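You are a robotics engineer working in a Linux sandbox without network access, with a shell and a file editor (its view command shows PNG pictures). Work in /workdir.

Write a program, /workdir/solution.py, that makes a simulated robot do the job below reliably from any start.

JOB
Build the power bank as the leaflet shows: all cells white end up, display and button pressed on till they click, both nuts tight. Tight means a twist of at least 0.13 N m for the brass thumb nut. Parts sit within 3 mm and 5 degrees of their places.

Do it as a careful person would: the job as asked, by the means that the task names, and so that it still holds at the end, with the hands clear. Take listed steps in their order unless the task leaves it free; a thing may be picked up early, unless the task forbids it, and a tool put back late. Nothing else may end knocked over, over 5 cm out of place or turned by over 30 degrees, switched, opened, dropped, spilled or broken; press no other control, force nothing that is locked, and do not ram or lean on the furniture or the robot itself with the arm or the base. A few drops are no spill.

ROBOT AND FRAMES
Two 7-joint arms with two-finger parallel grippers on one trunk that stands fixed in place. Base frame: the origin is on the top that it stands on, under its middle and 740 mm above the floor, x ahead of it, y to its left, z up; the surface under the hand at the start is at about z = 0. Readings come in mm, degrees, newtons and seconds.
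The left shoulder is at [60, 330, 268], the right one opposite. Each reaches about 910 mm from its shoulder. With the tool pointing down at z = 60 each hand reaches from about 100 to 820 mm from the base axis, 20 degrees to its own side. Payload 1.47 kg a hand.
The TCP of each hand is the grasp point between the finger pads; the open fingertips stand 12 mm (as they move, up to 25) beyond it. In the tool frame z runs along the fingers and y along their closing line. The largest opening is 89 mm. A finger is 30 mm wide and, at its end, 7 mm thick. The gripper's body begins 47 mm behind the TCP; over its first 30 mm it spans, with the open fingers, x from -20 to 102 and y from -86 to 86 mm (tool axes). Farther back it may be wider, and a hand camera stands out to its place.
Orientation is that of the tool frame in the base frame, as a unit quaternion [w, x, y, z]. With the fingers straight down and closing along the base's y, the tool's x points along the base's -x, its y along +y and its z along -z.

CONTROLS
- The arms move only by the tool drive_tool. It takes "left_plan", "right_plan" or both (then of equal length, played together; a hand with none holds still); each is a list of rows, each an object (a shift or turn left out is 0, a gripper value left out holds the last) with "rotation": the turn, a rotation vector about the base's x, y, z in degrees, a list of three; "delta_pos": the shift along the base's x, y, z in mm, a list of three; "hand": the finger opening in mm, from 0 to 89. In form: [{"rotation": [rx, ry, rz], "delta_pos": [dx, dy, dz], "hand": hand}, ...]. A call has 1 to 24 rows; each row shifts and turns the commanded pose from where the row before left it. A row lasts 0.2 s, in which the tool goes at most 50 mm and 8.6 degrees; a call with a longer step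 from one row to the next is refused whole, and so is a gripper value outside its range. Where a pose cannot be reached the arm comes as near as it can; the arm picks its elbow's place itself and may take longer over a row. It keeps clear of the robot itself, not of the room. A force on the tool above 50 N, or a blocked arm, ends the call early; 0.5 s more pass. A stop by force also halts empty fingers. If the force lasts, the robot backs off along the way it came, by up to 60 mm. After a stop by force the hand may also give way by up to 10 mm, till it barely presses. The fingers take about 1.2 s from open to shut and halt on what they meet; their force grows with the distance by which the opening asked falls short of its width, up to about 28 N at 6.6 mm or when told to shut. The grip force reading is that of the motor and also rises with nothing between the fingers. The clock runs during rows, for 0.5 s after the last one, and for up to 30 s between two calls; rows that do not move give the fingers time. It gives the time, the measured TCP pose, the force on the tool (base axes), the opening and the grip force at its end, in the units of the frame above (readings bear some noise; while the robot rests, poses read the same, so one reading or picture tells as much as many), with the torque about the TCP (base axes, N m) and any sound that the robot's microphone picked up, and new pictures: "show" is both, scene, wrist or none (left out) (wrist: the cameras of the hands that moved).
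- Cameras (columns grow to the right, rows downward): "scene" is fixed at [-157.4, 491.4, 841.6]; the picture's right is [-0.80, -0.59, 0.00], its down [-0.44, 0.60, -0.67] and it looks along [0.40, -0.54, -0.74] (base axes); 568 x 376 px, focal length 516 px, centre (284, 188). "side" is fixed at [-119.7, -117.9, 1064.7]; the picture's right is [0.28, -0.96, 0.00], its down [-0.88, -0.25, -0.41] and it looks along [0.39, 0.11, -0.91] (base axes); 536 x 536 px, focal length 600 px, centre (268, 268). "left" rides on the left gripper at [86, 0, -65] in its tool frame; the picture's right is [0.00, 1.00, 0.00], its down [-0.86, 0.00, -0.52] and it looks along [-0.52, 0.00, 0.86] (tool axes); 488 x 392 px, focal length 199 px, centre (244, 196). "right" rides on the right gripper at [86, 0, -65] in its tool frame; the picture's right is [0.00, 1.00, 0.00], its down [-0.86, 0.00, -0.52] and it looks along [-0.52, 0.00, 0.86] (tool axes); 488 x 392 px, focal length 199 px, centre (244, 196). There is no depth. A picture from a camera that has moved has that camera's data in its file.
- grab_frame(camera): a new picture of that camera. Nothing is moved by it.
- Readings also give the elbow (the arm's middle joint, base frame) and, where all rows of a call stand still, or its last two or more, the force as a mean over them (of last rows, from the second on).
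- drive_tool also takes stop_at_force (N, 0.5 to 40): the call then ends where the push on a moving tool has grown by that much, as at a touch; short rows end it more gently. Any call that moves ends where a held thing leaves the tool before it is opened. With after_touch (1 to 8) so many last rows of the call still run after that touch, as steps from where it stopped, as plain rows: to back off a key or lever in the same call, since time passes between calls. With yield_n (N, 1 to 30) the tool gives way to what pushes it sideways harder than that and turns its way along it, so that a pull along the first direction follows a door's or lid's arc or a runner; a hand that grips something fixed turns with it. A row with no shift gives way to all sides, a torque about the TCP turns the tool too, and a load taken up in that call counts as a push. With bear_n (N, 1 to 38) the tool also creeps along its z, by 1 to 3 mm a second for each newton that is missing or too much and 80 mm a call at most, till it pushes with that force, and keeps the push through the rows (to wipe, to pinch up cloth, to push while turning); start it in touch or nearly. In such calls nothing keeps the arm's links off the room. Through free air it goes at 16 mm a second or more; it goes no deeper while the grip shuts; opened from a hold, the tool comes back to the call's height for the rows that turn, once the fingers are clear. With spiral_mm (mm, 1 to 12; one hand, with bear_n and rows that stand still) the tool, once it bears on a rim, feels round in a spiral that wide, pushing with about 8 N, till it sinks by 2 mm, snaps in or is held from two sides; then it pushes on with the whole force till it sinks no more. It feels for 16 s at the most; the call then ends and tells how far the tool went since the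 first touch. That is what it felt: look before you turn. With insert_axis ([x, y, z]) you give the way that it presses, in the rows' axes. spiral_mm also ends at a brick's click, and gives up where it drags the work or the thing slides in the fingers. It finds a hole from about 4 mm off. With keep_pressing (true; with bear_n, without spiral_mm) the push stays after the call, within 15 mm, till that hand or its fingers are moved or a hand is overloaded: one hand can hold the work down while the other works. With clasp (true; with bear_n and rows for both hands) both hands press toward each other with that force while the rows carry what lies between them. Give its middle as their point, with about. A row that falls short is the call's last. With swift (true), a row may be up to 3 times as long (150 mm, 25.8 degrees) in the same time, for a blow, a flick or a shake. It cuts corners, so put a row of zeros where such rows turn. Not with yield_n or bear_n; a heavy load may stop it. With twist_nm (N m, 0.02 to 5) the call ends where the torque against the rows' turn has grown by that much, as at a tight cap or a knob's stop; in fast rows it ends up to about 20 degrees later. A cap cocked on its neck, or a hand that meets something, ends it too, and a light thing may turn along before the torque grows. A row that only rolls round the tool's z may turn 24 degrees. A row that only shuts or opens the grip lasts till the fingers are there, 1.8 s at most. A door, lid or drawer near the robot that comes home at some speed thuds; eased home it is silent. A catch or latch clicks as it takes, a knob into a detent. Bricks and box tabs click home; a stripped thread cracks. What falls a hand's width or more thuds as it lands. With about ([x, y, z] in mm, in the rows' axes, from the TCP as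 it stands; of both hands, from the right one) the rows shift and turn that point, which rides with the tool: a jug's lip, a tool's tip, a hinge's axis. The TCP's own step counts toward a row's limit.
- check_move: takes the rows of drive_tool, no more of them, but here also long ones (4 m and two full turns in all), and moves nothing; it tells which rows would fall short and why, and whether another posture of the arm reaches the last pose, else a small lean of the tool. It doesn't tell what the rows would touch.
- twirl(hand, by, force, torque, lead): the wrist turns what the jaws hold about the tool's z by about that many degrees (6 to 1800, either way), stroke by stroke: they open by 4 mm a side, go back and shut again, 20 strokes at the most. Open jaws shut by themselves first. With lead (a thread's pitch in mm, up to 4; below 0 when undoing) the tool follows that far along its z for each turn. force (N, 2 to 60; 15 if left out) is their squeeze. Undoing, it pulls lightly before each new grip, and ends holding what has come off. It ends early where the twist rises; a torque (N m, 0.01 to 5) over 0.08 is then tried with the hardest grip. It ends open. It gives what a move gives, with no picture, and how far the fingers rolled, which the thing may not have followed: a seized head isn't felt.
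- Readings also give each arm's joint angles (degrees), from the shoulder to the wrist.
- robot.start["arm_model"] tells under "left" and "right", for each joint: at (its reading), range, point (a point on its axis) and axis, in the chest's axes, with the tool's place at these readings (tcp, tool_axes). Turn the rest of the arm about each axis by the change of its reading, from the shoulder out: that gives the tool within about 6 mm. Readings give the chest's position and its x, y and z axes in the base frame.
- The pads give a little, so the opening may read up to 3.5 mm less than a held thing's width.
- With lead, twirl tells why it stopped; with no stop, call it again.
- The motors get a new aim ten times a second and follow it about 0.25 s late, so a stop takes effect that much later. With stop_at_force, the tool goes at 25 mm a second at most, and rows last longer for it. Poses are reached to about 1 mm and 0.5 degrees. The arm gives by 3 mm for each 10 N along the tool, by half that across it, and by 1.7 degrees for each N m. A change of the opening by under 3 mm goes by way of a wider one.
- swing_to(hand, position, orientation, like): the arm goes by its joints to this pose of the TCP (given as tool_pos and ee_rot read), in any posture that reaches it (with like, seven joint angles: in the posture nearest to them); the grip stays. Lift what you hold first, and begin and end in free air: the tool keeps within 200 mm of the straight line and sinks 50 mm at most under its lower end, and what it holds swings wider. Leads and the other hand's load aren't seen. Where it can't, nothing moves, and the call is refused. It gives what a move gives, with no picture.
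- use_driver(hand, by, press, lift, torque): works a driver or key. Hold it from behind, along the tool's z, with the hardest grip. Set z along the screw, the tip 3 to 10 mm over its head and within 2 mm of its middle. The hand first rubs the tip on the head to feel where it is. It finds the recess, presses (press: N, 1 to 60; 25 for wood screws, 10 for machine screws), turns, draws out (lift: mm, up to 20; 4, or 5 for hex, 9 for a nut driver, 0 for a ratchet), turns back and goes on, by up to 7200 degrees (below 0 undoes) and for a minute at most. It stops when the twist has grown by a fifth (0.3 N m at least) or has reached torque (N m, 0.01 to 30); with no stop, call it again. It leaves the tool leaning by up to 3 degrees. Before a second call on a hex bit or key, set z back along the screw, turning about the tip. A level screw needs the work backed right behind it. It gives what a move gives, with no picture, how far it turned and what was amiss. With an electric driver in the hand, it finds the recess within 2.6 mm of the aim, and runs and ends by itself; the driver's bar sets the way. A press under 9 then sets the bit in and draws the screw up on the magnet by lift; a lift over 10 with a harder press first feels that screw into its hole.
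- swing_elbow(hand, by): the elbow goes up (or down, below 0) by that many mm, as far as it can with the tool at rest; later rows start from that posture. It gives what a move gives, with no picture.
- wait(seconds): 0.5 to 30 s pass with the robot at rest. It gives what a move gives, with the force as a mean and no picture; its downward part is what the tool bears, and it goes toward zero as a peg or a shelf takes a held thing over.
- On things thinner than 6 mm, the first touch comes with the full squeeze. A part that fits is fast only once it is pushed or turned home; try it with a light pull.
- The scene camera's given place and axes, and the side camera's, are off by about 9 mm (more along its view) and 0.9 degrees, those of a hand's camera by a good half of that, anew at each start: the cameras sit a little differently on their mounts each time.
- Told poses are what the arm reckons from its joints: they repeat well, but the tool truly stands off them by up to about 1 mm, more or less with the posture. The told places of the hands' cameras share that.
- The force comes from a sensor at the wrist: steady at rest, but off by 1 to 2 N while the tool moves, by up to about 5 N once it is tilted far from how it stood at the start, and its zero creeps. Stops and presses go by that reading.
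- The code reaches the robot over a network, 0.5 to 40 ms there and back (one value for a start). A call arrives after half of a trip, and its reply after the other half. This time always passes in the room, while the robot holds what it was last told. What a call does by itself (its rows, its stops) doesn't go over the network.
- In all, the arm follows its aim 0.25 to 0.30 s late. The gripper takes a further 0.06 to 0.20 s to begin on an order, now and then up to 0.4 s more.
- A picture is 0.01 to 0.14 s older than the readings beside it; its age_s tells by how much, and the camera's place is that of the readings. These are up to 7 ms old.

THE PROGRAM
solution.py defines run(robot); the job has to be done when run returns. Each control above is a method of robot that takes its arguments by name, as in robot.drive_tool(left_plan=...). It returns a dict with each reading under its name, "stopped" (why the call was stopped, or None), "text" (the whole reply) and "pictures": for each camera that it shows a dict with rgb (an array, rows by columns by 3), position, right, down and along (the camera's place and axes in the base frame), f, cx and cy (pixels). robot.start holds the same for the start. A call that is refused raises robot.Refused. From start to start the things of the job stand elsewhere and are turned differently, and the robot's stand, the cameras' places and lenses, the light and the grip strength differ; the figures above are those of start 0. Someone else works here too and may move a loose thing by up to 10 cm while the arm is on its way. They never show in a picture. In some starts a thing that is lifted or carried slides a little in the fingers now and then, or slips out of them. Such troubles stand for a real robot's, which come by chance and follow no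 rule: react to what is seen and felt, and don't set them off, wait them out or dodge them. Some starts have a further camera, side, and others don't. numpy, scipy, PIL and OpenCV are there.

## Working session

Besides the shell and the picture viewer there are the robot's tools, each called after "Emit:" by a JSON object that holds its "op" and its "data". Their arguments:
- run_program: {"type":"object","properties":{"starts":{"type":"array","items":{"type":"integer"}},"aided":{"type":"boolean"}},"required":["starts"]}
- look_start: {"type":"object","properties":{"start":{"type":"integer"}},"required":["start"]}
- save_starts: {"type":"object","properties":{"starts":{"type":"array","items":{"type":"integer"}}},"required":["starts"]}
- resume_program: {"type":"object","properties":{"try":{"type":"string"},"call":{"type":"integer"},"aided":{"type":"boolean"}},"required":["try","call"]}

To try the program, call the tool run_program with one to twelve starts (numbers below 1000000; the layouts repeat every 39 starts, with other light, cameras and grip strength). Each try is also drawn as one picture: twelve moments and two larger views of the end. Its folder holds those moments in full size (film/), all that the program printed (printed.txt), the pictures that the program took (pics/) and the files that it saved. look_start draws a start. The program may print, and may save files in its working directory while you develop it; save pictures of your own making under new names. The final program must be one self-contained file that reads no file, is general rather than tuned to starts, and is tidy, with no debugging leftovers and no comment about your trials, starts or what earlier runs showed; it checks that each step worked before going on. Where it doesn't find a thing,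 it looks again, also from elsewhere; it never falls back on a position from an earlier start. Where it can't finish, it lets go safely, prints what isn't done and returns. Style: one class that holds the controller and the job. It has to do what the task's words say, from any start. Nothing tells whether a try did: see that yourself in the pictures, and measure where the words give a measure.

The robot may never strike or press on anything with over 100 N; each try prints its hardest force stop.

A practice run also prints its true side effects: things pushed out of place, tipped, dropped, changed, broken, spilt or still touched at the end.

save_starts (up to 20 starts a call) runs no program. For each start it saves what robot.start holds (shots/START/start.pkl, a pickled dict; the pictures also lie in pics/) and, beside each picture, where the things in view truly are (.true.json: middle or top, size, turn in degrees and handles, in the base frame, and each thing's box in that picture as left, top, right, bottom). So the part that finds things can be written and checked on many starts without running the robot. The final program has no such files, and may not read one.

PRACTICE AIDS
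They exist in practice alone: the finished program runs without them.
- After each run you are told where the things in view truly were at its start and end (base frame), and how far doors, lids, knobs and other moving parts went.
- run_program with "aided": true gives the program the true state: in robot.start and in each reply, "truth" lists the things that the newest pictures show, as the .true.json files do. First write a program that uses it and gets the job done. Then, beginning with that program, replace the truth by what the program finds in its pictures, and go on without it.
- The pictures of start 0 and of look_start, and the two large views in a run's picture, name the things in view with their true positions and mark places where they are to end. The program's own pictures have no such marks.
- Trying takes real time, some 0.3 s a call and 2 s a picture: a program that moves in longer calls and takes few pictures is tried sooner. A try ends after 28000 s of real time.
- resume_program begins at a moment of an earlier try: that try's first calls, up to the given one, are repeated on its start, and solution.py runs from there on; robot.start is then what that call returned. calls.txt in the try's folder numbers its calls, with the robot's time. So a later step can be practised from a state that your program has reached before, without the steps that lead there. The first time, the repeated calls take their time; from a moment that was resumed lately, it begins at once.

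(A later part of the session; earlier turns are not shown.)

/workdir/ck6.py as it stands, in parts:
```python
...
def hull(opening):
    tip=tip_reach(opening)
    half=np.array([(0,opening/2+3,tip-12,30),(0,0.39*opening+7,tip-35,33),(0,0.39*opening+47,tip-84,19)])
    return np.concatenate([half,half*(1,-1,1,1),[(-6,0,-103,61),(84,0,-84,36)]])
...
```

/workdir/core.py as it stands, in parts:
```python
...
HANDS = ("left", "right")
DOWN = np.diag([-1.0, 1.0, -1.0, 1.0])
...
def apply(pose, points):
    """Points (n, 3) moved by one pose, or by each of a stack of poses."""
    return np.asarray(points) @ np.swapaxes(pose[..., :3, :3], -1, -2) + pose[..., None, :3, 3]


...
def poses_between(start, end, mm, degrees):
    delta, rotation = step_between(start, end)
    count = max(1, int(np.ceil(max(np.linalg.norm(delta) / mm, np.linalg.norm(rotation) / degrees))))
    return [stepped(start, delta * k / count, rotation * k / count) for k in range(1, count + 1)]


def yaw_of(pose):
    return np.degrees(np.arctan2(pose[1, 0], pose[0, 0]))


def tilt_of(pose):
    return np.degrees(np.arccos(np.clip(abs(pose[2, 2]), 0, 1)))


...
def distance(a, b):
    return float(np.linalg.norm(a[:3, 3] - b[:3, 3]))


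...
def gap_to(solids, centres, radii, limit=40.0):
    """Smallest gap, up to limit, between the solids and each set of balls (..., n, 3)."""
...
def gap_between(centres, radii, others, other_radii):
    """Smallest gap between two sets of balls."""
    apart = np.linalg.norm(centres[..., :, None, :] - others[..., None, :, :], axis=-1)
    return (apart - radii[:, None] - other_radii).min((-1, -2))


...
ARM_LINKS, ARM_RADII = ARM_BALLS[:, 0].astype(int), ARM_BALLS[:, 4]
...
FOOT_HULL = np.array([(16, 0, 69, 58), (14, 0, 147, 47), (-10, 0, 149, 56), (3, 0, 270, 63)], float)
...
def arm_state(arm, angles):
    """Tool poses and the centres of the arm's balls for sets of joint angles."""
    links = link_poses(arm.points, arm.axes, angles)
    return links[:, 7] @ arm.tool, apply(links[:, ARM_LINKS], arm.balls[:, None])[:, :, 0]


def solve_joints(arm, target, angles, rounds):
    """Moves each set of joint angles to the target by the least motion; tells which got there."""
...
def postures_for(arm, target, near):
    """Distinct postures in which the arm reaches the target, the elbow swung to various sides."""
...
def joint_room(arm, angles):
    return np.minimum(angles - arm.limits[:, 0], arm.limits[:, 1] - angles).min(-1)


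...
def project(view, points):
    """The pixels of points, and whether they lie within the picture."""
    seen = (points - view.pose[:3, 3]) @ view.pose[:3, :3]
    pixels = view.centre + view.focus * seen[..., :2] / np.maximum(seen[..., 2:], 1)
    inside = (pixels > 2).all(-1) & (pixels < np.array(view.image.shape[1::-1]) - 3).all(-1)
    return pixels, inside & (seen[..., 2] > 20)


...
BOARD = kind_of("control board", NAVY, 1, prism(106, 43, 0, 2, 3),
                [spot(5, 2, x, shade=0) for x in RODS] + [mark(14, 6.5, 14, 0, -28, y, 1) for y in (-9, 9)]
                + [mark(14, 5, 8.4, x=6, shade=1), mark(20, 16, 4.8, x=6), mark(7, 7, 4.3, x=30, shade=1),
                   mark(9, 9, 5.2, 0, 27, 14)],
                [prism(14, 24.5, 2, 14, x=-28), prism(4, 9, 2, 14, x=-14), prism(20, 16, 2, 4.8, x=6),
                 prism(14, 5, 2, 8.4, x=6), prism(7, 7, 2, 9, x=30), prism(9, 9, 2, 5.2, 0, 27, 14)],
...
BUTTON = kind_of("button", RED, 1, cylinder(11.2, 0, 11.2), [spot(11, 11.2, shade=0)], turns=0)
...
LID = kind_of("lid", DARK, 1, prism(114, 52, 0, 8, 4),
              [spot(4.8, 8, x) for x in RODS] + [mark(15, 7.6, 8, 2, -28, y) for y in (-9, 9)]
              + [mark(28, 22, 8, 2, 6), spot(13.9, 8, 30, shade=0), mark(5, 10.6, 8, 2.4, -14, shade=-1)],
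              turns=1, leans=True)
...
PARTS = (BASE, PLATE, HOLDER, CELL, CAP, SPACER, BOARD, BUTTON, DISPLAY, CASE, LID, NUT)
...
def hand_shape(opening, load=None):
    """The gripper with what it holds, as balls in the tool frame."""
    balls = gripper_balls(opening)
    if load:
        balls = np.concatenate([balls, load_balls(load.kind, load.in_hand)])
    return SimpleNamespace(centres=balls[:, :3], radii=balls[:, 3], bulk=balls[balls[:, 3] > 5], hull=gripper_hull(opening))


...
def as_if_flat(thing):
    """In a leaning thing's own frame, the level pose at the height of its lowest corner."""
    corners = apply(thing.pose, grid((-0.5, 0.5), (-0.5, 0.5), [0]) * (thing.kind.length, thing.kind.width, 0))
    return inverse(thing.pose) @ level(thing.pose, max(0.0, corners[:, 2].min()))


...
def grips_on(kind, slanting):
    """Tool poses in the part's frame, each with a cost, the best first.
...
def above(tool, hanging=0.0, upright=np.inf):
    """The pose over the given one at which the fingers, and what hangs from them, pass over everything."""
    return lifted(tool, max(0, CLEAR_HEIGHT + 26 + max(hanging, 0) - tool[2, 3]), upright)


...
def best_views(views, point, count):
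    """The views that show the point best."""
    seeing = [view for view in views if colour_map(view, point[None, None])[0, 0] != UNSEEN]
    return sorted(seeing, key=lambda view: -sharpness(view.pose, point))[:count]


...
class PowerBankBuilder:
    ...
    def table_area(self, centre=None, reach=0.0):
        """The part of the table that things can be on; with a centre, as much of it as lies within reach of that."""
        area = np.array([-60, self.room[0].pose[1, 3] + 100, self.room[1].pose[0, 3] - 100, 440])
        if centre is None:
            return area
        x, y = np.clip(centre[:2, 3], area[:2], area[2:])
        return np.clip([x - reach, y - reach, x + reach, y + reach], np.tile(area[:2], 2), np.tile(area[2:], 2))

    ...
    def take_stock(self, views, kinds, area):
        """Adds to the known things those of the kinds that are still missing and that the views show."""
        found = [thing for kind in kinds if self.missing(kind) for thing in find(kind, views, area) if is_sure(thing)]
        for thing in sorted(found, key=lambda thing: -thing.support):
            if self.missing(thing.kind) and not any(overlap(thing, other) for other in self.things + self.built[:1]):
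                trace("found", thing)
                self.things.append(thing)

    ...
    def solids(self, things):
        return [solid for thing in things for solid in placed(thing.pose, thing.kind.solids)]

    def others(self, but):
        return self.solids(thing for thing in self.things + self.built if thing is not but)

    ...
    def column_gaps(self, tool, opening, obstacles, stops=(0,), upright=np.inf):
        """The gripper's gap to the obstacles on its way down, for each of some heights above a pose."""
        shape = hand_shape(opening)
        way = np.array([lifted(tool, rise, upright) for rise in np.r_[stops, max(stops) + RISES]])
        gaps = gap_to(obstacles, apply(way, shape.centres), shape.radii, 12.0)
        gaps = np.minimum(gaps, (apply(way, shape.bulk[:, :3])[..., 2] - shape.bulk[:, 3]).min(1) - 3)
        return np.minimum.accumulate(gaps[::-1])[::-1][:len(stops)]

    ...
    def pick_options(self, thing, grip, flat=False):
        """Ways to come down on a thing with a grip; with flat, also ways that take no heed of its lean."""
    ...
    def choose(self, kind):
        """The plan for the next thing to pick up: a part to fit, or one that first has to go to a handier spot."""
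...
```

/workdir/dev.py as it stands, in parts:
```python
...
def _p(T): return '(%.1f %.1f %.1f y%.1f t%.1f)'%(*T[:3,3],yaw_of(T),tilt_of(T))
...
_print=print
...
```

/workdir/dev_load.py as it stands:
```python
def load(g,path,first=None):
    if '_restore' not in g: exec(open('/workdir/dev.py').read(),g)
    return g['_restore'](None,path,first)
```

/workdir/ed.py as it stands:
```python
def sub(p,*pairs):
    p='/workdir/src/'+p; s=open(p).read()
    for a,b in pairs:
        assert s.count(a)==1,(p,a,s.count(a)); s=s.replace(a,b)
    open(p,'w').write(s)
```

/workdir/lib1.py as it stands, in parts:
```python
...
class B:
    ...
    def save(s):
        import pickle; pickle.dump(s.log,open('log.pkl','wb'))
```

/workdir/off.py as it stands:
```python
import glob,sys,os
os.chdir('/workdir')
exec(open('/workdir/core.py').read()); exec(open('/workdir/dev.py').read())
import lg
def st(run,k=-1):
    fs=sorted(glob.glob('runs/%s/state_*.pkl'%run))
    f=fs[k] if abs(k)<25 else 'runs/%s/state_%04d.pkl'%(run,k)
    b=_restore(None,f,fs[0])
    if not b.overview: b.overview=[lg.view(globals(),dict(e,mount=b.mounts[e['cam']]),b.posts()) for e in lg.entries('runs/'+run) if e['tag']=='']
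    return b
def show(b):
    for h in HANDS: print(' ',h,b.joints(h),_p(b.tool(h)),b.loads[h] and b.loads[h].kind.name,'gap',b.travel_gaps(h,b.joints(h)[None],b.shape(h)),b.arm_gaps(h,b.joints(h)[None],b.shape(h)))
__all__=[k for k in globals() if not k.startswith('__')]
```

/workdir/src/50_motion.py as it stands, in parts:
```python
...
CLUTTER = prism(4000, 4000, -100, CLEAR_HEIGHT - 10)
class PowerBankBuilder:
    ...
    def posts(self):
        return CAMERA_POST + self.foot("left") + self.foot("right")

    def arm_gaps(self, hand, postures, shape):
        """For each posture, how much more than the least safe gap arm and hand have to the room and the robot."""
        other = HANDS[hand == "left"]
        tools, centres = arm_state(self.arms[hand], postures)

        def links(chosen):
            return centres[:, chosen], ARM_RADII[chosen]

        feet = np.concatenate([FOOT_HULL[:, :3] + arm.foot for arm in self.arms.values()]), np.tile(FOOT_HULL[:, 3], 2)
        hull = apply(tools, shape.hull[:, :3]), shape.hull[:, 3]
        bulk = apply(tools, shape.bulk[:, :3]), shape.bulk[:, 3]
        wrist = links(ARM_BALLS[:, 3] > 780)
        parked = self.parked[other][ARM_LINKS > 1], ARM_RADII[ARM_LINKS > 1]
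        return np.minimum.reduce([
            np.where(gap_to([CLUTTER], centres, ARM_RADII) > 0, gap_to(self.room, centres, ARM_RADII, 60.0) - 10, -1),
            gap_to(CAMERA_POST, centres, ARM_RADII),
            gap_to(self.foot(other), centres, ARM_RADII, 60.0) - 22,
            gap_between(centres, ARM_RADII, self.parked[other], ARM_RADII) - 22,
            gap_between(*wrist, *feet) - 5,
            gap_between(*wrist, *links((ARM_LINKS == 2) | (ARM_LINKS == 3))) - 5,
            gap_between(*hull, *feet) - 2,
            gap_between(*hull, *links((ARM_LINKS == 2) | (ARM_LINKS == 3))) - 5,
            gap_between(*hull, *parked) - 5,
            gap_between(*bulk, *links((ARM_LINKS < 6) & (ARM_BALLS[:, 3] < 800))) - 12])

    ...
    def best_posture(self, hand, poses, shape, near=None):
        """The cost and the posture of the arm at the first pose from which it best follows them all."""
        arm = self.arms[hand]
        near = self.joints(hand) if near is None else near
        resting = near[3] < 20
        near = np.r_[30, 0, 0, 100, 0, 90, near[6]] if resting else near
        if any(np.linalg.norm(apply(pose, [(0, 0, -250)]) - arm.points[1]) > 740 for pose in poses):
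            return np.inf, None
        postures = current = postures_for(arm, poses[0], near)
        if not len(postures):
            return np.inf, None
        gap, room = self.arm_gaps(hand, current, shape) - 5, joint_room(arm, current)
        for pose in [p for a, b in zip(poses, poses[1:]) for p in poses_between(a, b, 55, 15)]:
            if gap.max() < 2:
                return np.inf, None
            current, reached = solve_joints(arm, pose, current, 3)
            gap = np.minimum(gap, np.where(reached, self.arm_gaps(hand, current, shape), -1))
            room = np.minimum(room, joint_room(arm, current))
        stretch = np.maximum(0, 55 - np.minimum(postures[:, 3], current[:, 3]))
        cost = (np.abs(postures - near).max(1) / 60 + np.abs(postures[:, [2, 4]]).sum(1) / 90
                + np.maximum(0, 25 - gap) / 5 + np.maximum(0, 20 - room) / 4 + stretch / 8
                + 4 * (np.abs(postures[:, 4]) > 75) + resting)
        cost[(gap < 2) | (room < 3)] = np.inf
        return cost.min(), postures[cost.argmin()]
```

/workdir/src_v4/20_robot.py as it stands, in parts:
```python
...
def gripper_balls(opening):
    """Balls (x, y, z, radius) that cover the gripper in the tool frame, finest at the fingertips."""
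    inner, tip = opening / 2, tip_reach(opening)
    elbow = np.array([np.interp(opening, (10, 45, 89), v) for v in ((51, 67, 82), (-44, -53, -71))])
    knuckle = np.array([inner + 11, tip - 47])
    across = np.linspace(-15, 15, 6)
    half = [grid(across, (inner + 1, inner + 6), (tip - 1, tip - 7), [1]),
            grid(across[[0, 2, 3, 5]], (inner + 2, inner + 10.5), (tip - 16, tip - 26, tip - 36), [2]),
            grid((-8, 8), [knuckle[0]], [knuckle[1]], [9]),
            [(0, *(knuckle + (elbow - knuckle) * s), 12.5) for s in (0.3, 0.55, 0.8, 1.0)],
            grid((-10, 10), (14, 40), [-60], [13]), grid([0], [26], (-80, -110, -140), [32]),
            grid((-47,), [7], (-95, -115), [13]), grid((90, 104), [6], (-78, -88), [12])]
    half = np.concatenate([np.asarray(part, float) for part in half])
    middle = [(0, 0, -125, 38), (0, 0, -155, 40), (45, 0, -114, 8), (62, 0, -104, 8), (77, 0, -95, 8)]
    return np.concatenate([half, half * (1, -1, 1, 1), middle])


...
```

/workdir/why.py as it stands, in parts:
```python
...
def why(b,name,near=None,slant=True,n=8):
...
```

```bash
cd /workdir; export OMP_NUM_THREADS=1; cat gaps.py | head -30; python3 - <<'E'
from why import *
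from off import _print
b=st('037_start11',-1); t=[t for t in b.things if t.kind is BUTTON][0]; t.failed=[]
for extra,grip in grips_on(BUTTON,True)[2:]:
    for p in b.pick_options(t,grip):
        s='%d %d cost %.0f '%(tilt_of(grip)*np.sign(grip[0,3]),yaw_of(p.way[-1]@DOWN),p.cost)
        for h in HANDS:
            sh=hand_shape(20); arm=b.arms[h]
            q=postures_for(arm,p.way[-1],np.r_[30,0,0,100,0,90,0]); q0=postures_for(arm,p.way[0],np.r_[30,0,0,100,0,90,0])
            s+=' %s n%d/%d '%(h,len(q),len(q0))
            if len(q): g=b.arm_gaps(h,q,sh); s+='%.0f %s'%(g.max(),q[g.argmax()].round())
            if len(q0): g=b.arm_gaps(h,q0,sh); s+=' top %.0f'%g.max()
        _print(s)
E
```

```text
from off import *
from off import _print
def parts(b,hand,q,opening=21,qo=None):
    other=HANDS[hand=='left']; balls=gripper_balls(opening)
    tools,c=arm_state(b.arms[hand],q); hc=apply(tools,balls[:,:3])
    oc=b.parked[other] if qo is None else arm_state(b.arms[other],qo)[1][0]
    r=dict(hand_ofoot=gap_to(b.foot(other),hc,balls[:,3],200.)[0],hand_oarm=gap_between(hc,balls[:,3],oc,ARM_RADII)[0],
      arm_ofoot=gap_to(b.foot(other),c,ARM_RADII,200.)[0],arm_oarm=gap_between(c,ARM_RADII,oc,ARM_RADII)[0],
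      hand_post=gap_to(CAMERA_POST,hc,balls[:,3],200.)[0],arm_post=gap_to(CAMERA_POST,c,ARM_RADII,200.)[0],
      hand_foot=gap_to(b.foot(hand),hc,balls[:,3],200.)[0],wrist_foot=gap_to(b.foot(hand),c[:,ARM_LINKS>4],ARM_RADII[ARM_LINKS>4],200.)[0])
    for k in (1,2,3,4,5): r['hand_l%d'%k]=gap_between(hc,balls[:,3],c[:,ARM_LINKS==k],ARM_RADII[ARM_LINKS==k])[0]
    for j in (5,6,7):
        for k in (1,2,3): r['l%d_l%d'%(j,k)]=gap_between(c[:,ARM_LINKS==j],ARM_RADII[ARM_LINKS==j],c[:,ARM_LINKS==k],ARM_RADII[ARM_LINKS==k])[0]
    return _p(tools[0])+' '+' '.join('%s %.0f'%kv for kv in sorted(r.items(),key=lambda kv:kv[1])[:4])
if __name__=='__main__':
  for run in sys.argv[1:]:
    b=st(run,0); seen={}
    for l in open('runs/%s/swings.txt'%run):
        w=l.split(); v=np.array(w[2:],float)
        key=(w[1],)+tuple(v[7:14].round())
        seen.setdefault(key,[0,0,v])[0 if np.isnan(v[14]) else 1]+=1
    for k,(bad,good,v) in seen.items():
        if bad: _print(run[4:],k[0],v[7:14].round(),'refused',bad,'ok',good,parts(b,k[0],v[7:14]))
34 44 cost 6  left n11/9 -21 [  79.   44.   -4.   93.   59.   38. -105.] top 38 right n12/12 -21 [  85.   41.  -65.  152. -152.  -47.  -55.] top 38
34 59 cost 6  left n9/11 -20 [ 106.   47.  -34.   98.   86.   42. -103.] top 33 right n7/12 -20 [  90.   33.  -56.  153. -164.  -41.  -45.] top 33
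34 74 cost 5  left n12/9 -25 [ 84.  40.   0. 103.  71.  13. -88.] top 22 right n6/10 -25 [ 102.   32.  -57.  156. -167.  -38.  -45.] top 22
34 -75 cost 7  left n0/0  right n7/12 -52 [  -8.   27.  -51.  160. -140.  -47.  -26.] top -74
34 -60 cost 6  left n0/0  right n8/12 -21 [  96.   38. -117.  176.   48.   74.  168.] top -51
34 -45 cost 6  left n0/0  right n12/12 -21 [-70. -29.  54. 175.  37.  66. 170.] top -13
-24 119 cost 9  left n0/0  right n5/10 -25 [ -56.   10.   18.  161. -168.  -34. -168.] top 11
-24 164 cost 7  left n9/0 -14 [-94. -72. 149.  41.  49.  89.  47.] right n4/9 -14 [ -48.   16.   44.  156.  170.  -37. -159.] top 38
-24 179 cost 6  left n9/10 -10 [68. 59. 12. 62. 15. 67. 68.] top 38 right n4/9 -10 [  40.   17.  -45.  156. -165.  -38.  160.] top 38
-24 -165 cost 6  left n9/10 -13 [-88. -56. 152.  72.  54.  67.  64.] top 38 right n4/9 -13 [ -44.   21.   61.  158.  154.  -41. -151.] top 38
-24 -120 cost 9  left n9/10 -25 [ 89.  43. -11.  95.  48.  31. 102.] top 23 right n5/10 -25 [ -17.   16.   61.  163.  147.  -39. -162.] top 23
-34 119 cost 6  left n0/0  right n7/10 -21 [  96.   38. -117.  176.   48.   74.  -12.] top -50
-34 134 cost 6  left n0/0  right n13/12 -16 [ 102.   36. -115.  174.   44.   72.  -16.] top -13
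-34 149 cost 5  left n0/0  right n14/14 -12 [ 23. -25. -50. 175. -14.  58.  23.] top 36
-34 164 cost 3  left n0/0  right n14/14 -8 [-39. -19.  36. 173.  18.  60.  -7.] top 38
-34 179 cost 2  left n9/0 -5 [72. 65. -1. 52. 34. 78. 59.] right n15/15 -5 [  16.   24.  -19.  147. -172.  -45.  169.] top 38
-34 -165 cost 3  left n9/10 -7 [ 81.  56. -15.  70.  52.  68.  60.] top 38 right n15/15 -7 [  -5.   24.   18.  148.  169.  -45. -171.] top 38
-34 -150 cost 5  left n9/9 -11 [55. 51. 25. 87. 23. 41. 83.] top 38 right n15/14 -11 [ -13.   27.   38.  150.  155.  -47. -159.] top 38
-34 -135 cost 6  left n11/9 -16 [79. 44. -4. 93. 59. 38. 75.] top 38 right n13/12 -16 [ -3. -24.  37. 177.   5.  57. -22.] top 38
-34 -120 cost 6  left n9/11 -20 [106.  47. -34.  98.  86.  42.  77.] top 38 right n7/10 -20 [  95.   38.  -64.  154. -157.  -43.  126.] top 38
-34 -105 cost 5  left n10/9 -25 [-116.  -42. -158.  107.   40.    2.  112.] top 38 right n4/11 -25 [ 102.   32.  -57.  156. -167.  -38.  135.] top 38
42 0 cost 0  left n9/0 -9 [  74.   72.  -14.   42.   51.   89. -124.] right n8/3 -9 [-15.  32.  17. 142. 171. -50.  12.] top 38
42 14 cost 1  left n9/10 -9 [  79.   59.  -16.   68.   59.   73. -124.] top 38 right n8/3 -9 [  57.   45.  -54.  144. -151.  -56.  -44.] top 38
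42 29 cost 3  left n9/10 -9 [  51.   53.   27.   87.   31.   42. -106.] top 38 right n9/5 -9 [  51.   35.  -34.  143. -169.  -49.  -26.] top 38
42 44 cost 4  left n10/11 -12 [  71.   44.    4.   95.   65.   38. -114.] top 38 right n9/11 -12 [  78.   44.  -54.  146. -156.  -50.  -47.] top 38
42 59 cost 5  left n11/10 -17 [-112.  -41. -168.  102.   74.   21. -112.] top 38 right n10/11 -17 [ 30. -12.   9. 173. -15.  59. 171.] top 38
42 74 cost 4  left n11/10 -22 [  88.   40.   -6.  103.  100.   18. -114.] top 38 right n12/10 -22 [ -74.   30.  111.  173.  -46.   74. -169.] top 38
42 -45 cost 4  left n0/0  right n9/11 -12 [-142.   31.   99.  170.  -23.   62. -145.] top -50
42 -30 cost 3  left n0/0  right n10/9 -9 [   7.   34.  -33.  145. -155.  -52.  -21.] top 10
42 -15 cost 1  left n0/0  right n8/3 -9 [  34.   43.  -51.  145. -147.  -58.  -38.] top 38
-42 134 cost 4  left n0/0  right n13/13 -12 [-80. -15.  56. 170.  26.  64.  -5.] top -50
-42 149 cost 3  left n0/0  right n15/11 -9 [-14.  -7.  -5. 169.   8.  60.   5.] top 10
-42 164 cost 3  left n0/0  right n15/9 -6 [-50.  -9.  43. 167.  11.  61.  -3.] top 38
-42 179 cost 3  left n9/0 -3 [-102.  -74.  153.   41.   63.   93.   54.] right n15/9 -3 [107.  26. -98. 166.  27.  67. -23.] top 38
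-42 -165 cost 3  left n9/10 -6 [38. 71. 53. 71. -9. 57. 86.] top 38 right n16/10 -6 [-26.  -8.  38. 168.   1.  61.  -7.] top 38
-42 -150 cost 3  left n9/10 -9 [-145.  -64. -130.   88.   -2.   38.   93.] top 38 right n15/8 -9 [  68.   45.  -55.  145. -153.  -54.  134.] top 38
-42 -135 cost 4  left n10/11 -12 [-146.  -58. -131.  100.    2.   20.  103.] top 38 right n13/13 -12 [-85.  26. 104. 168. -37.  70.  15.] top 38
-42 -120 cost 5  left n11/10 -17 [ 38.  52.  45. 108.  14.   4. 108.] top 38 right n13/13 -17 [ 63. -13. -28. 173. -23.  61.  -3.] top 38
-42 -105 cost 4  left n10/10 -22 [ 78.  40.   7. 102.  96.  11.  64.] top 38 right n12/11 -22 [  24.   32.   35.  154.  145.  -50. -158.] top 38
```

```bash
cd /workdir; export OMP_NUM_THREADS=1; python3 - <<'E'
from ed import sub
sub('50_motion.py',
('''        parked = self.parked[other][ARM_LINKS > 1], ARM_RADII[ARM_LINKS > 1]
''','''        parked = self.parked[other][ARM_LINKS > 1], ARM_RADII[ARM_LINKS > 1]
        by_feet = gap_between(*hull, *feet)  # Known only roughly; close to its limit the robot has the last word.
'''),
('            gap_between(*hull, *feet) - 2,\n','            np.maximum(by_feet - 2, (by_feet + 10) / 3),\n'),
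('''                + np.maximum(0, 25 - gap) / 5 + np.maximum(0, 20 - room) / 4 + stretch / 8
''','''                + np.maximum(0, 25 - gap) / 5 + 2 * np.maximum(0, 5 - gap) + np.maximum(0, 20 - room) / 4 + stretch / 8
'''))
E
./build.sh exp_run.py; python3 - <<'E'
from why import *
from off import _print
b=st('037_start11',-1); t=[t for t in b.things if t.kind is BUTTON][0]; t.failed=[]
why(b,'button'); p=b.choose(BUTTON); _print(p.cost,p.hand,tilt_of(p.grip),p.posture)
E
cat dry1.txt | cut -c1-700|tail -n +4
```

```text
1900 solution.py
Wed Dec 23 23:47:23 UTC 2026
button (147.1 -329.4 0.0 y-0.1 t0.0) room [array([   0., -646., 1000.]), array([ 846.,    0., 1000.]), array([694.,  37.,  83.])] near [('thumb nut', 91)]
  grip 0.0 x 0 slant 0 picks 0 | left inf | right inf
  grip 1.5 x -1 slant 20 picks 0 | left inf | right inf
  grip 2.5 x 6 slant 35 picks 6 min 5.4 | left inf | right inf
  grip 3.0 x -2 slant 25 picks 5 min 6.3 | left inf | right inf
  grip 3.5 x -6 slant 35 picks 10 min 1.8 | left inf | right inf
  grip 5.0 x 9 slant 42 picks 9 min 0.3 | left inf | right inf
  grip 5.0 x -9 slant 42 picks 9 min 3.1 | left inf | right inf
038_start13 |bas |pla l8 |hol l3 |cel l1 l1 l3 l3 r6 r5 r6 r7 |cap r2 |spa l5 l4 |boa r3 |but l3 |dis l2 |cas l1 |lid !Trouble: no lid is within reach. ['lid', 'thumb nut'] swings 60 25s
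038_start15 |bas |pla l6 |hol l3 |cel l2 l1 l2 l3 r5 r5 r5 r5 |cap r2 |spa r3 r3 |boa r3 |but l4 |dis >case:l6(467,-162) r5 |cas l3 |lid r5 |nut l3 r3 [] swings 86 23sTraceback (most recent call last):
  File "<stdin>", line 4, in <module>
AttributeError: 'types.SimpleNamespace' object has no attribute 'hand'
```

```bash
cd /workdir; export OMP_NUM_THREADS=1; python3 - <<'E'
from why import *
from off import _print
b=st('037_start11',-1); t=[t for t in b.things if t.kind is BUTTON][0]; t.failed=[]
extra,grip=grips_on(BUTTON,True)[-1]
for p in b.pick_options(t,grip):
    if abs(yaw_of(p.way[-1]@DOWN))<170: continue
    for h in HANDS:
        sh=hand_shape(20); arm=b.arms[h]
        q=postures_for(arm,p.way[0],np.r_[30,0,0,100,0,90,0]); _print(h,len(q),_p(p.way[0]))
        if not len(q): continue
        _print(b.arm_gaps(h,q,sh).round())
        for pose in [x for a,c in zip(p.way,p.way[1:]) for x in poses_between(a,c,55,15)]:
            q,r=solve_joints(arm,pose,q,3); _print(_p(pose),b.arm_gaps(h,q,sh).round(1),r*1,joint_room(arm,q).round())
b=st('038_start13',0); b.take_stock(b.overview,PARTS,b.table_area()); why(b,'lid')
E
```

```text
Traceback (most recent call last):
  File "<stdin>", line 9, in <module>
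NameError: name '_p' is not defined. Did you mean: 'np'?
```

```bash
cd /workdir; export OMP_NUM_THREADS=1; python3 - <<'E'
from why import *
from off import _print,_p
b=st('037_start11',-1); t=[t for t in b.things if t.kind is BUTTON][0]; t.failed=[]
extra,grip=grips_on(BUTTON,True)[-1]
for p in b.pick_options(t,grip):
    if abs(yaw_of(p.way[-1]@DOWN))<170: continue
    for h in HANDS:
        sh=hand_shape(20); arm=b.arms[h]
        q=postures_for(arm,p.way[0],np.r_[30,0,0,100,0,90,0]); _print(h,len(q),_p(p.way[0]))
        if not len(q): continue
        _print(b.arm_gaps(h,q,sh).round())
        for pose in [x for a,c in zip(p.way,p.way[1:]) for x in poses_between(a,c,55,15)]:
            q,r=solve_joints(arm,pose,q,3); _print(_p(pose),b.arm_gaps(h,q,sh).round(1),r*1,joint_room(arm,q).round())
b=st('038_start13',0); b.take_stock(b.overview,PARTS,b.table_area()); why(b,'lid')
E
```

```text
left 0 (265.0 -329.7 155.0 y-0.1 t42.0)
right 9 (265.0 -329.7 155.0 y-0.1 t42.0)
[ 38.  38.  38.  38.  38.  38.  22. -80.  38.]
(228.8 -329.6 114.8 y-0.1 t42.0) [ 38.   38.   38.   38.   38.   38.   12.8 -87.5  38. ] [1 1 1 1 1 1 1 1 1] [30. 30. 30. 30. 30. 30. 30. 32. 32.]
(192.7 -329.5 74.6 y-0.1 t42.0) [ 18.6  18.6  18.6  18.6  18.6  18.6  12.7 -89.7  18.6] [1 1 1 1 1 1 1 1 1] [21. 21. 21. 21. 22. 21. 22. 23. 23.]
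(156.5 -329.5 34.5 y-0.1 t42.0) [-1. -1. -1. -1. -1. -1. -1. -1. -1.] [1 1 1 1 1 1 1 1 1] [14. 14. 14. 14. 14. 14. 14. 16. 16.]
(156.5 -329.5 31.5 y-0.1 t42.0) [-1. -1. -1. -1. -1. -1. -1. -1. -1.] [1 1 1 1 1 1 1 1 1] [14. 14. 14. 14. 14. 14. 14. 16. 16.]
lid (484.3 180.6 5.5 y-96.2 t12.3) room [array([   0., -644., 1000.]), array([ 842.,    0., 1000.]), array([696., -76.,  83.])] near [('control board', 115)]
  grip 0.0 x 0 slant 0 picks 0 | left inf | right inf
  grip 0.0 x 0 slant 0 picks 0 | left inf | right inf
  grip 1.6 x 14 slant 0 picks 0 | left inf | right inf
  grip 1.6 x 14 slant 0 picks 0 | left inf | right inf
  grip 1.6 x -14 slant 0 picks 0 | left inf | right inf
  grip 1.6 x -14 slant 0 picks 0 | left inf | right inf
  grip 3.0 x 27 slant 0 picks 0 | left inf | right inf
  grip 3.0 x 27 slant 0 picks 0 | left inf | right inf
```

```bash
cd /workdir; export OMP_NUM_THREADS=1; python3 - <<'E'
from why import *
from off import _print,_p
b=st('037_start11',-1); t=[t for t in b.things if t.kind is BUTTON][0]; t.failed=[]
for extra,grip in grips_on(BUTTON,True)[2:]:
  for p in b.pick_options(t,grip):
    if 10<abs(yaw_of(p.way[-1]@DOWN))<170: continue
    h='right'; sh=hand_shape(20); arm=b.arms[h]
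    q=postures_for(arm,p.way[-1],np.r_[30,0,0,100,0,90,0])
    tools,c=arm_state(arm,q)
    feet = np.concatenate([FOOT_HULL[:, :3] + arm.foot for arm in b.arms.values()]), np.tile(FOOT_HULL[:, 3], 2)
    _print(_p(p.way[-1]),(c[...,2]-ARM_RADII).min(1).round(),(c[0,:,2]-ARM_RADII).argmin(),gap_between(apply(tools,sh.hull[:,:3]),sh.hull[:,3],*feet)[0])
b=st('038_start13',0); b.take_stock(b.overview,PARTS,b.table_area()); t=[t for t in b.things if t.kind is LID][0]
p=b.choose(LID); _print(p.cost,p.hand,p.spots is None)
E
```

```text
(148.7 -329.5 32.2 y-0.1 t25.0) [138. 138. 138. 138.] 21 -8.101680167838538
(153.3 -329.5 32.1 y-0.1 t35.0) [124. 124. 124. 124. 124. 124. 124. 124. 124. 124. 124. 124. 124. 124. 124.] 21 -2.5918538204826973
(156.5 -329.5 31.5 y179.9 t42.0) [110. 110. 110. 110. 110. 110. 105. 101.] 21 -6.664063842289735
(156.5 -329.5 31.5 y-0.1 t42.0) [110. 110. 110. 110. 110. 110. 110. 110. 110. 110. 110. 110. 110. 105. 101.] 21 -1.2494347461652069Traceback (most recent call last):
  File "<stdin>", line 13, in <module>
  File "<string>", line 1415, in choose
  File "<string>", line 1416, in <lambda>
IndexError: list index out of range
```

```bash
cd /workdir; export OMP_NUM_THREADS=1; python3 - <<'E'
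from ed import sub
sub('50_motion.py',
('''            np.where(gap_to([CLUTTER], centres, ARM_RADII) > 0, gap_to(self.room, centres, ARM_RADII, 60.0) - 10, -1),
''','''            np.where(gap_to([CLUTTER], *links(ARM_LINKS < 7)) > 0, gap_to(self.room, centres, ARM_RADII, 60.0) - 10, -1),
'''))
sub('20_robot.py',('(0, 0, -125, 38), (0, 0, -155, 40),','(0, 0, -125, 38), (0, 0, -165, 44),'))
E
./build.sh exp_run.py; python3 - <<'E'
from why import *
from off import _print
b=st('037_start11',-1); t=[t for t in b.things if t.kind is BUTTON][0]; t.failed=[]
why(b,'button'); p=b.choose(BUTTON); _print(p.cost,p.hand,tilt_of(p.grip),p.posture)
E
timeout 400 python3 dry.py 038_start13 038_start17 038_start22 038_start23| cut -c1-700 ; cat dry1.txt | cut -c1-700|tail -n +6
```

```text
1900 solution.py
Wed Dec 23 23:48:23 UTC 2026
button (147.1 -329.4 0.0 y-0.1 t0.0) room [array([   0., -646., 1000.]), array([ 846.,    0., 1000.]), array([694.,  37.,  83.])] near [('thumb nut', 91)]
  grip 0.0 x 0 slant 0 picks 0 | left inf | right inf
  grip 1.5 x -1 slant 20 picks 0 | left inf | right inf
  grip 2.5 x 6 slant 35 picks 5 min 5.4 | left inf | right inf
  grip 3.0 x -2 slant 25 picks 5 min 6.3 | left inf | right inf
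  grip 3.5 x -6 slant 35 picks 10 min 1.8 | left inf | right inf
  grip 5.0 x 9 slant 42 picks 9 min 0.3 | left inf | right inf
  grip 5.0 x -9 slant 42 picks 9 min 3.1 | left inf | right 14.9 (opt 3.1 gap 3) [  0.  -8.  -0. 141.   0.  89.   0.]
24.04127030174563 right 42.0 [  0.06  -8.26  -0.03 141.13   0.09  89.13   0.11]
038_start13 |bas |pla l8 |hol l3 |cel l1 l1 l3 l3 r6 r5 r6 r7 |cap r2 |spa l5 l4 |boa r3 |but l3 |dis l2 |cas l1 |lid !Trouble: no lid is within reach. ['lid', 'thumb nut'] swings 60 24s
038_start17 |bas |pla l7 |hol l3 |cel l1 r2 r4 r5 r5 r6 r6 r8(214,325) |cap r3 |spa l4 l5 |boa r4 |but l5 |dis >display:r20/25(499,-193) r7 |cas r2 |lid l3 |nut r6 r3 [] swings 85 41s
038_start22 |bas |pla l5 |hol l3 |cel l1 l1 l3 l3 l5 r6 r4 r5 |cap r3 |spa r3 l6 |boa l1 |but l3 |dis r7 |cas r2 |lid r3 |nut l4 r7 [] swings 72 18s
038_start23 |bas |pla l6 |hol l3 |cel l1 l1 l3 l4 l5 r6 r5 r5 |cap r3 |spa r3 r3 |boa r7 |but l6 |dis l5 |cas l1 |lid l2 |nut l3 r4 [] swings 63 19s
038_start16 |bas >base:l5(137,-167) |pla l6 |hol l4 |cel l1 l1 l3 l6 l5 l5 l7 r7 |cap l3 |spa l3 r5 |boa !Trouble: no control board is within reach. ['control board', 'button', 'display', 'case', 'lid', 'thumb nut'] swings 50 22s
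```

```bash
cd /workdir; export OMP_NUM_THREADS=1; (timeout 550 python3 dry.py 038_start24 038_start26 038_start27 038_start20 037_start9 > dry2.txt 2>&1 &) ; timeout 550 python3 dry.py 034_start2 034_start8 034_start10 034_start14 037_start7 037_start12 037_start18| cut -c1-600; sleep 5; cut -c1-600 dry2.txt
```

```text
034_start2 |bas |pla r7 |hol r8(143,-529) |cel l2 l1 l4 l5 l5 l5 l6 >cell:l10/20(207,-402) l5 |cap r4 |spa r4 r5 |boa r3 |but r4 |dis r4 |cas r2 |lid r3 |nut r4 r4 [] swings 72 68s
034_start8 |bas |pla l9(155,-177) |hol >holder:l15/35(206,-368) l3 |cel l1 l2 l3 r5 r5 r4 l6 r6 |cap r3 |spa r5 r3 |boa r9(373,172) |but r3 |dis r4 |cas r3 |lid r4 |nut r2 r6 [] swings 71 47s
034_start10 |bas |pla l5 |hol r4 |cel r2 r1 r3 r4 r6 r5 r6 r8(239,333) |cap r2 |spa l4 l3 |boa l3 |but l3 |dis MISSING |cas l1 |lid l3 |nut l2 l3 [] swings 55 52s
038_start24 |bas >base:l4(132,-105) |pla l7 |hol >cell:l8(254,66) r7 |cel r1 r1 r2 r3 r5 r7 r4 r5 |cap r4 |spa l5 r4 |boa r1 |but r4 |dis r3 |cas r2 |lid r3 |nut r3 r3 [] swings 69 38s
038_start26 |bas |pla l6 |hol >holder:l7/20(235,-369) l2 |cel l1 l2 l2 l4 r6 r5 r6 l6 |cap l1 |spa l3 l2 |boa !Trouble: no control board is within reach. ['control board', 'button', 'display', 'case', 'lid', 'thumb nut'] swings 48 34s
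038_start27 |bas |pla l10(130,-173) |hol r8 |cel r1 r3 l3 l3 r6 r6 r7 r8 |cap l7 !Trouble: no clear way for the left arm. l9(19,-151) |spa l3 >spacer:l12/20(166,-389) l3 |boa l4 |but l3 |dis r5 |cas r2 |lid r6 |nut l3 l3 [] swings 80 79s
Traceback (most recent call last):
  File "/workdir/dry.py", line 47, in <module>
    for run in sys.argv[1:]: dry(run)
                             ~~~^^^^^
  File "/workdir/dry.py", line 38, in dry
    b=st(run,0); b.__class__=Dry; b.robot=Fake; b.out=[]; b.swings=0; b.hold=0; b.ncall=0
  File "/workdir/off.py", line 7, in st
    f=fs[k] if abs(k)<25 else 'runs/%s/state_%04d.pkl'%(run,k)
      ~~^^^
IndexError: list index out of range
```

```bash
cd /workdir; export OMP_NUM_THREADS=1; cut -c1-600 dry2.txt | tail -n +4; cat > why2.py <<'E'
from why import *
from off import _print,_p
def blocked(run,kind):
    b=st(run,0); b.take_stock(b.overview,PARTS,b.table_area()); t=[t for t in b.things if t.kind is kind][0]
    _print(run,kind.name,_p(t.pose),'room',[(s.pose[:3,3].round()) for s in b.room],[ (o.kind.name,o.pose[:2,3].round()) for o in b.things+b.built if 0<distance(o.pose,t.pose)<140])
    for extra,grip in grips_on(kind,True)[:14]:
        s='x %.0f:'%grip[0,3]
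        for lean in (np.eye(4),as_if_flat(t)):
            tool=t.pose@lean@grip
            s+='  | self %.0f others %.0f room %s posts %.0f'%(b.column_gaps(tool,kind.hold+5,b.solids([t]),upright=3)[0],b.column_gaps(tool,kind.hold+5,b.others(t),upright=3)[0],[int(b.column_gaps(tool,kind.hold+5,[r],upright=3)[0]) for r in b.room],b.column_gaps(tool,kind.hold+5,b.posts(),upright=3)[0])
            s+=' arm '+' '.join('%.0f'%b.best_posture(h,[above(tool,kind.tips,3),tool],hand_shape(kind.hold+9))[0] for h in HANDS)
        _print(s)
if __name__=='__main__':
    blocked('038_start13',LID); blocked('038_start16',BOARD); blocked('038_start26',BOARD)
E
python3 why2.py
```

```text
038_start20 |bas |pla l7 |hol l3 |cel l2 l2 r3 r3 r5 r6 >cell:r9/20(261,349) l5 >cell:l11/35(182,324) l4 |cap l3 |spa l3 >spacer:l12/25(108,-245) l3 |boa l2 |but l3 |dis r5 |cas r3 |lid l4 |nut l3 l4 [] swings 76 196s
037_start9 |bas |pla l5 |hol >holder:l9/20(210,-383) l1 |cel l1 l1 l2 r4 r5 r5 r5 >cell:r13/25(126,261) r4 |cap l6 |spa l3 >spacer:l6/20(288,-412) l3 |boa l2 |but r3 |dis r2 |cas l5 |lid l2 |nut r3 r8 [] swings 78 67s
038_start13 lid (484.3 180.6 5.5 y-96.2 t12.3) room [array([   0., -644., 1000.]), array([ 842.,    0., 1000.]), array([696., -76.,  83.]), array([679., 644.,  83.])] [('control board', array([369., 176.]))]
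x 0:  | self 2 others 12 room [12, 12, 12, -25] posts 12 arm 3 inf  | self 2 others 12 room [12, 12, 12, -6] posts 12 arm 3 2
x 0:  | self 2 others 12 room [12, 12, 12, -25] posts 12 arm 2 inf  | self 2 others 12 room [12, 12, 12, -6] posts 12 arm 2 2
x 14:  | self 2 others 12 room [12, 12, 1, -24] posts 12 arm 3 5  | self 2 others 12 room [12, 12, 12, -5] posts 12 arm 3 2
x 14:  | self 2 others 12 room [12, 12, 1, -24] posts 12 arm 2 5  | self 2 others 10 room [12, 12, 12, -5] posts 12 arm 2 2
x -14:  | self 2 others 12 room [12, 12, 12, -27] posts 12 arm 3 inf  | self 2 others 12 room [12, 12, 12, -7] posts 12 arm 3 2
x -14:  | self 2 others 12 room [12, 12, 12, -27] posts 12 arm 2 inf  | self 2 others 12 room [12, 12, 12, -7] posts 12 arm 2 2
x 27:  | self 2 others 12 room [12, 12, -8, -14] posts 12 arm 3 3  | self 2 others 12 room [12, 12, 10, -4] posts 12 arm 3 2
x 27:  | self 2 others 12 room [12, 12, -8, -14] posts 12 arm 2 3  | self 2 others 9 room [12, 12, 10, -4] posts 12 arm 2 2
x -27:  | self 2 others 12 room [12, 12, 12, -28] posts 12 arm 3 inf  | self 2 others 12 room [12, 12, 12, -9] posts 12 arm 3 2
x -27:  | self 2 others 12 room [12, 12, 12, -28] posts 12 arm 2 inf  | self 2 others 12 room [12, 12, 12, -9] posts 12 arm 2 2
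x 38:  | self 2 others 12 room [12, 12, -7, -4] posts 12 arm 3 3  | self 2 others 12 room [12, 12, 11, -1] posts 12 arm 3 2
x 38:  | self 2 others 12 room [12, 12, -7, -4] posts 12 arm 2 3  | self 2 others 9 room [12, 12, 11, -1] posts 12 arm 2 2
x -38:  | self 2 others 12 room [12, 12, 12, -29] posts 12 arm 3 inf  | self 2 others 12 room [12, 12, 12, -10] posts 12 arm 3 3
x -38:  | self 2 others 12 room [12, 12, 12, -29] posts 12 arm 2 inf  | self 2 others 12 room [12, 12, 12, -10] posts 12 arm 2 3
038_start16 control board (95.4 -2.7 0.0 y-85.7 t1.0) room [array([   0., -642., 1000.]), array([ 842.,    0., 1000.]), array([702., -58.,  83.]), array([685., 670.,  83.])] [('spacer', array([197.,  14.])), ('cell', array([213., -36.]))]
x -28:  | self 2 others 12 room [12, 12, 12, 12] posts -30 arm 9 5  | self 2 others 12 room [12, 12, 12, 12] posts -30 arm 8 5
x -28:  | self 2 others 12 room [12, 12, 12, 12] posts -30 arm 6 10  | self 2 others 12 room [12, 12, 12, 12] posts -30 arm 5 10
038_start26 control board (197.3 1.5 -0.8 y23.1 t3.5) room [array([   0., -642., 1000.]), array([ 842.,    0., 1000.]), array([692.,  -4.,  83.]), array([675., 716.,  83.])] [('base', array([248., -91.])), ('cell', array([284.,  12.])), ('cell', array([224.,  81.]))]
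x -28:  | self 2 others 12 room [12, 12, 12, 12] posts 0 arm 2 2  | self 2 others 9 room [12, 12, 12, 12] posts 8 arm 2 2
x -28:  | self 2 others 12 room [12, 12, 12, 12] posts 12 arm 3 3  | self 2 others 9 room [12, 12, 12, 12] posts 12 arm 3 3
```

```bash
cd /workdir; export OMP_NUM_THREADS=1; python3 - <<'E'
from off import *
from off import _print
from PIL import Image
import json
b=st('038_start13',0)
vs=best_views(b.overview,np.array([520,230,0.]),3)
ims=[]
for v in vs:
    im=(np.clip(v.image,0,1)**(1/2.2)*255).astype(np.uint8).copy()
    for r in b.room[2:]:
        for z in (-1,-0.5):
            pts=apply(r.pose,np.c_[np.full(200,-r.half[0]),np.linspace(-r.half[1],r.half[1],200),np.full(200,z*r.half[2])])
            px,ins=project(v,pts)
            for p in px[ins]: cv2.circle(im,(int(p[0]),int(p[1])),0,(255,0,0),-1)
    ims.append(im)
sc=cv2.resize(np.array(Image.open('shots/13/pics/000_scene.png').convert('RGB')),(488,392))
Image.fromarray(np.vstack([np.hstack(ims[:2]),np.hstack([ims[2],sc])])).save('v/x.png')
for s in range(39):
    th={}
    for f in glob.glob('shots/%d/pics/*.true.json'%s):
        for t in json.load(open(f))['things']:
            if 'eaflet' in t['name'] or 'sheet' in t['name'] or 'card' in t['name']: th[tuple(t['centre'])]=t
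    _print(s,[(t['name'][-8:],t['centre'],t['size'],t['yaw'],t['tilt']) for t in th.values()] if s<3 else [(t['centre'][:2],t['yaw']) for t in th.values()])
E
```

```text
0 []
1 []
2 []
3 []
4 []
5 []
6 []
7 []
8 []
9 []
10 []
11 []
12 []
13 []
14 []
15 []
16 []
17 []
18 []
19 []
20 []
21 []
22 []
23 []
24 []
25 []
26 []
27 []
28 []
29 []
30 []
31 []
32 []
33 []
34 []
35 []
36 []
37 []
38 []
```

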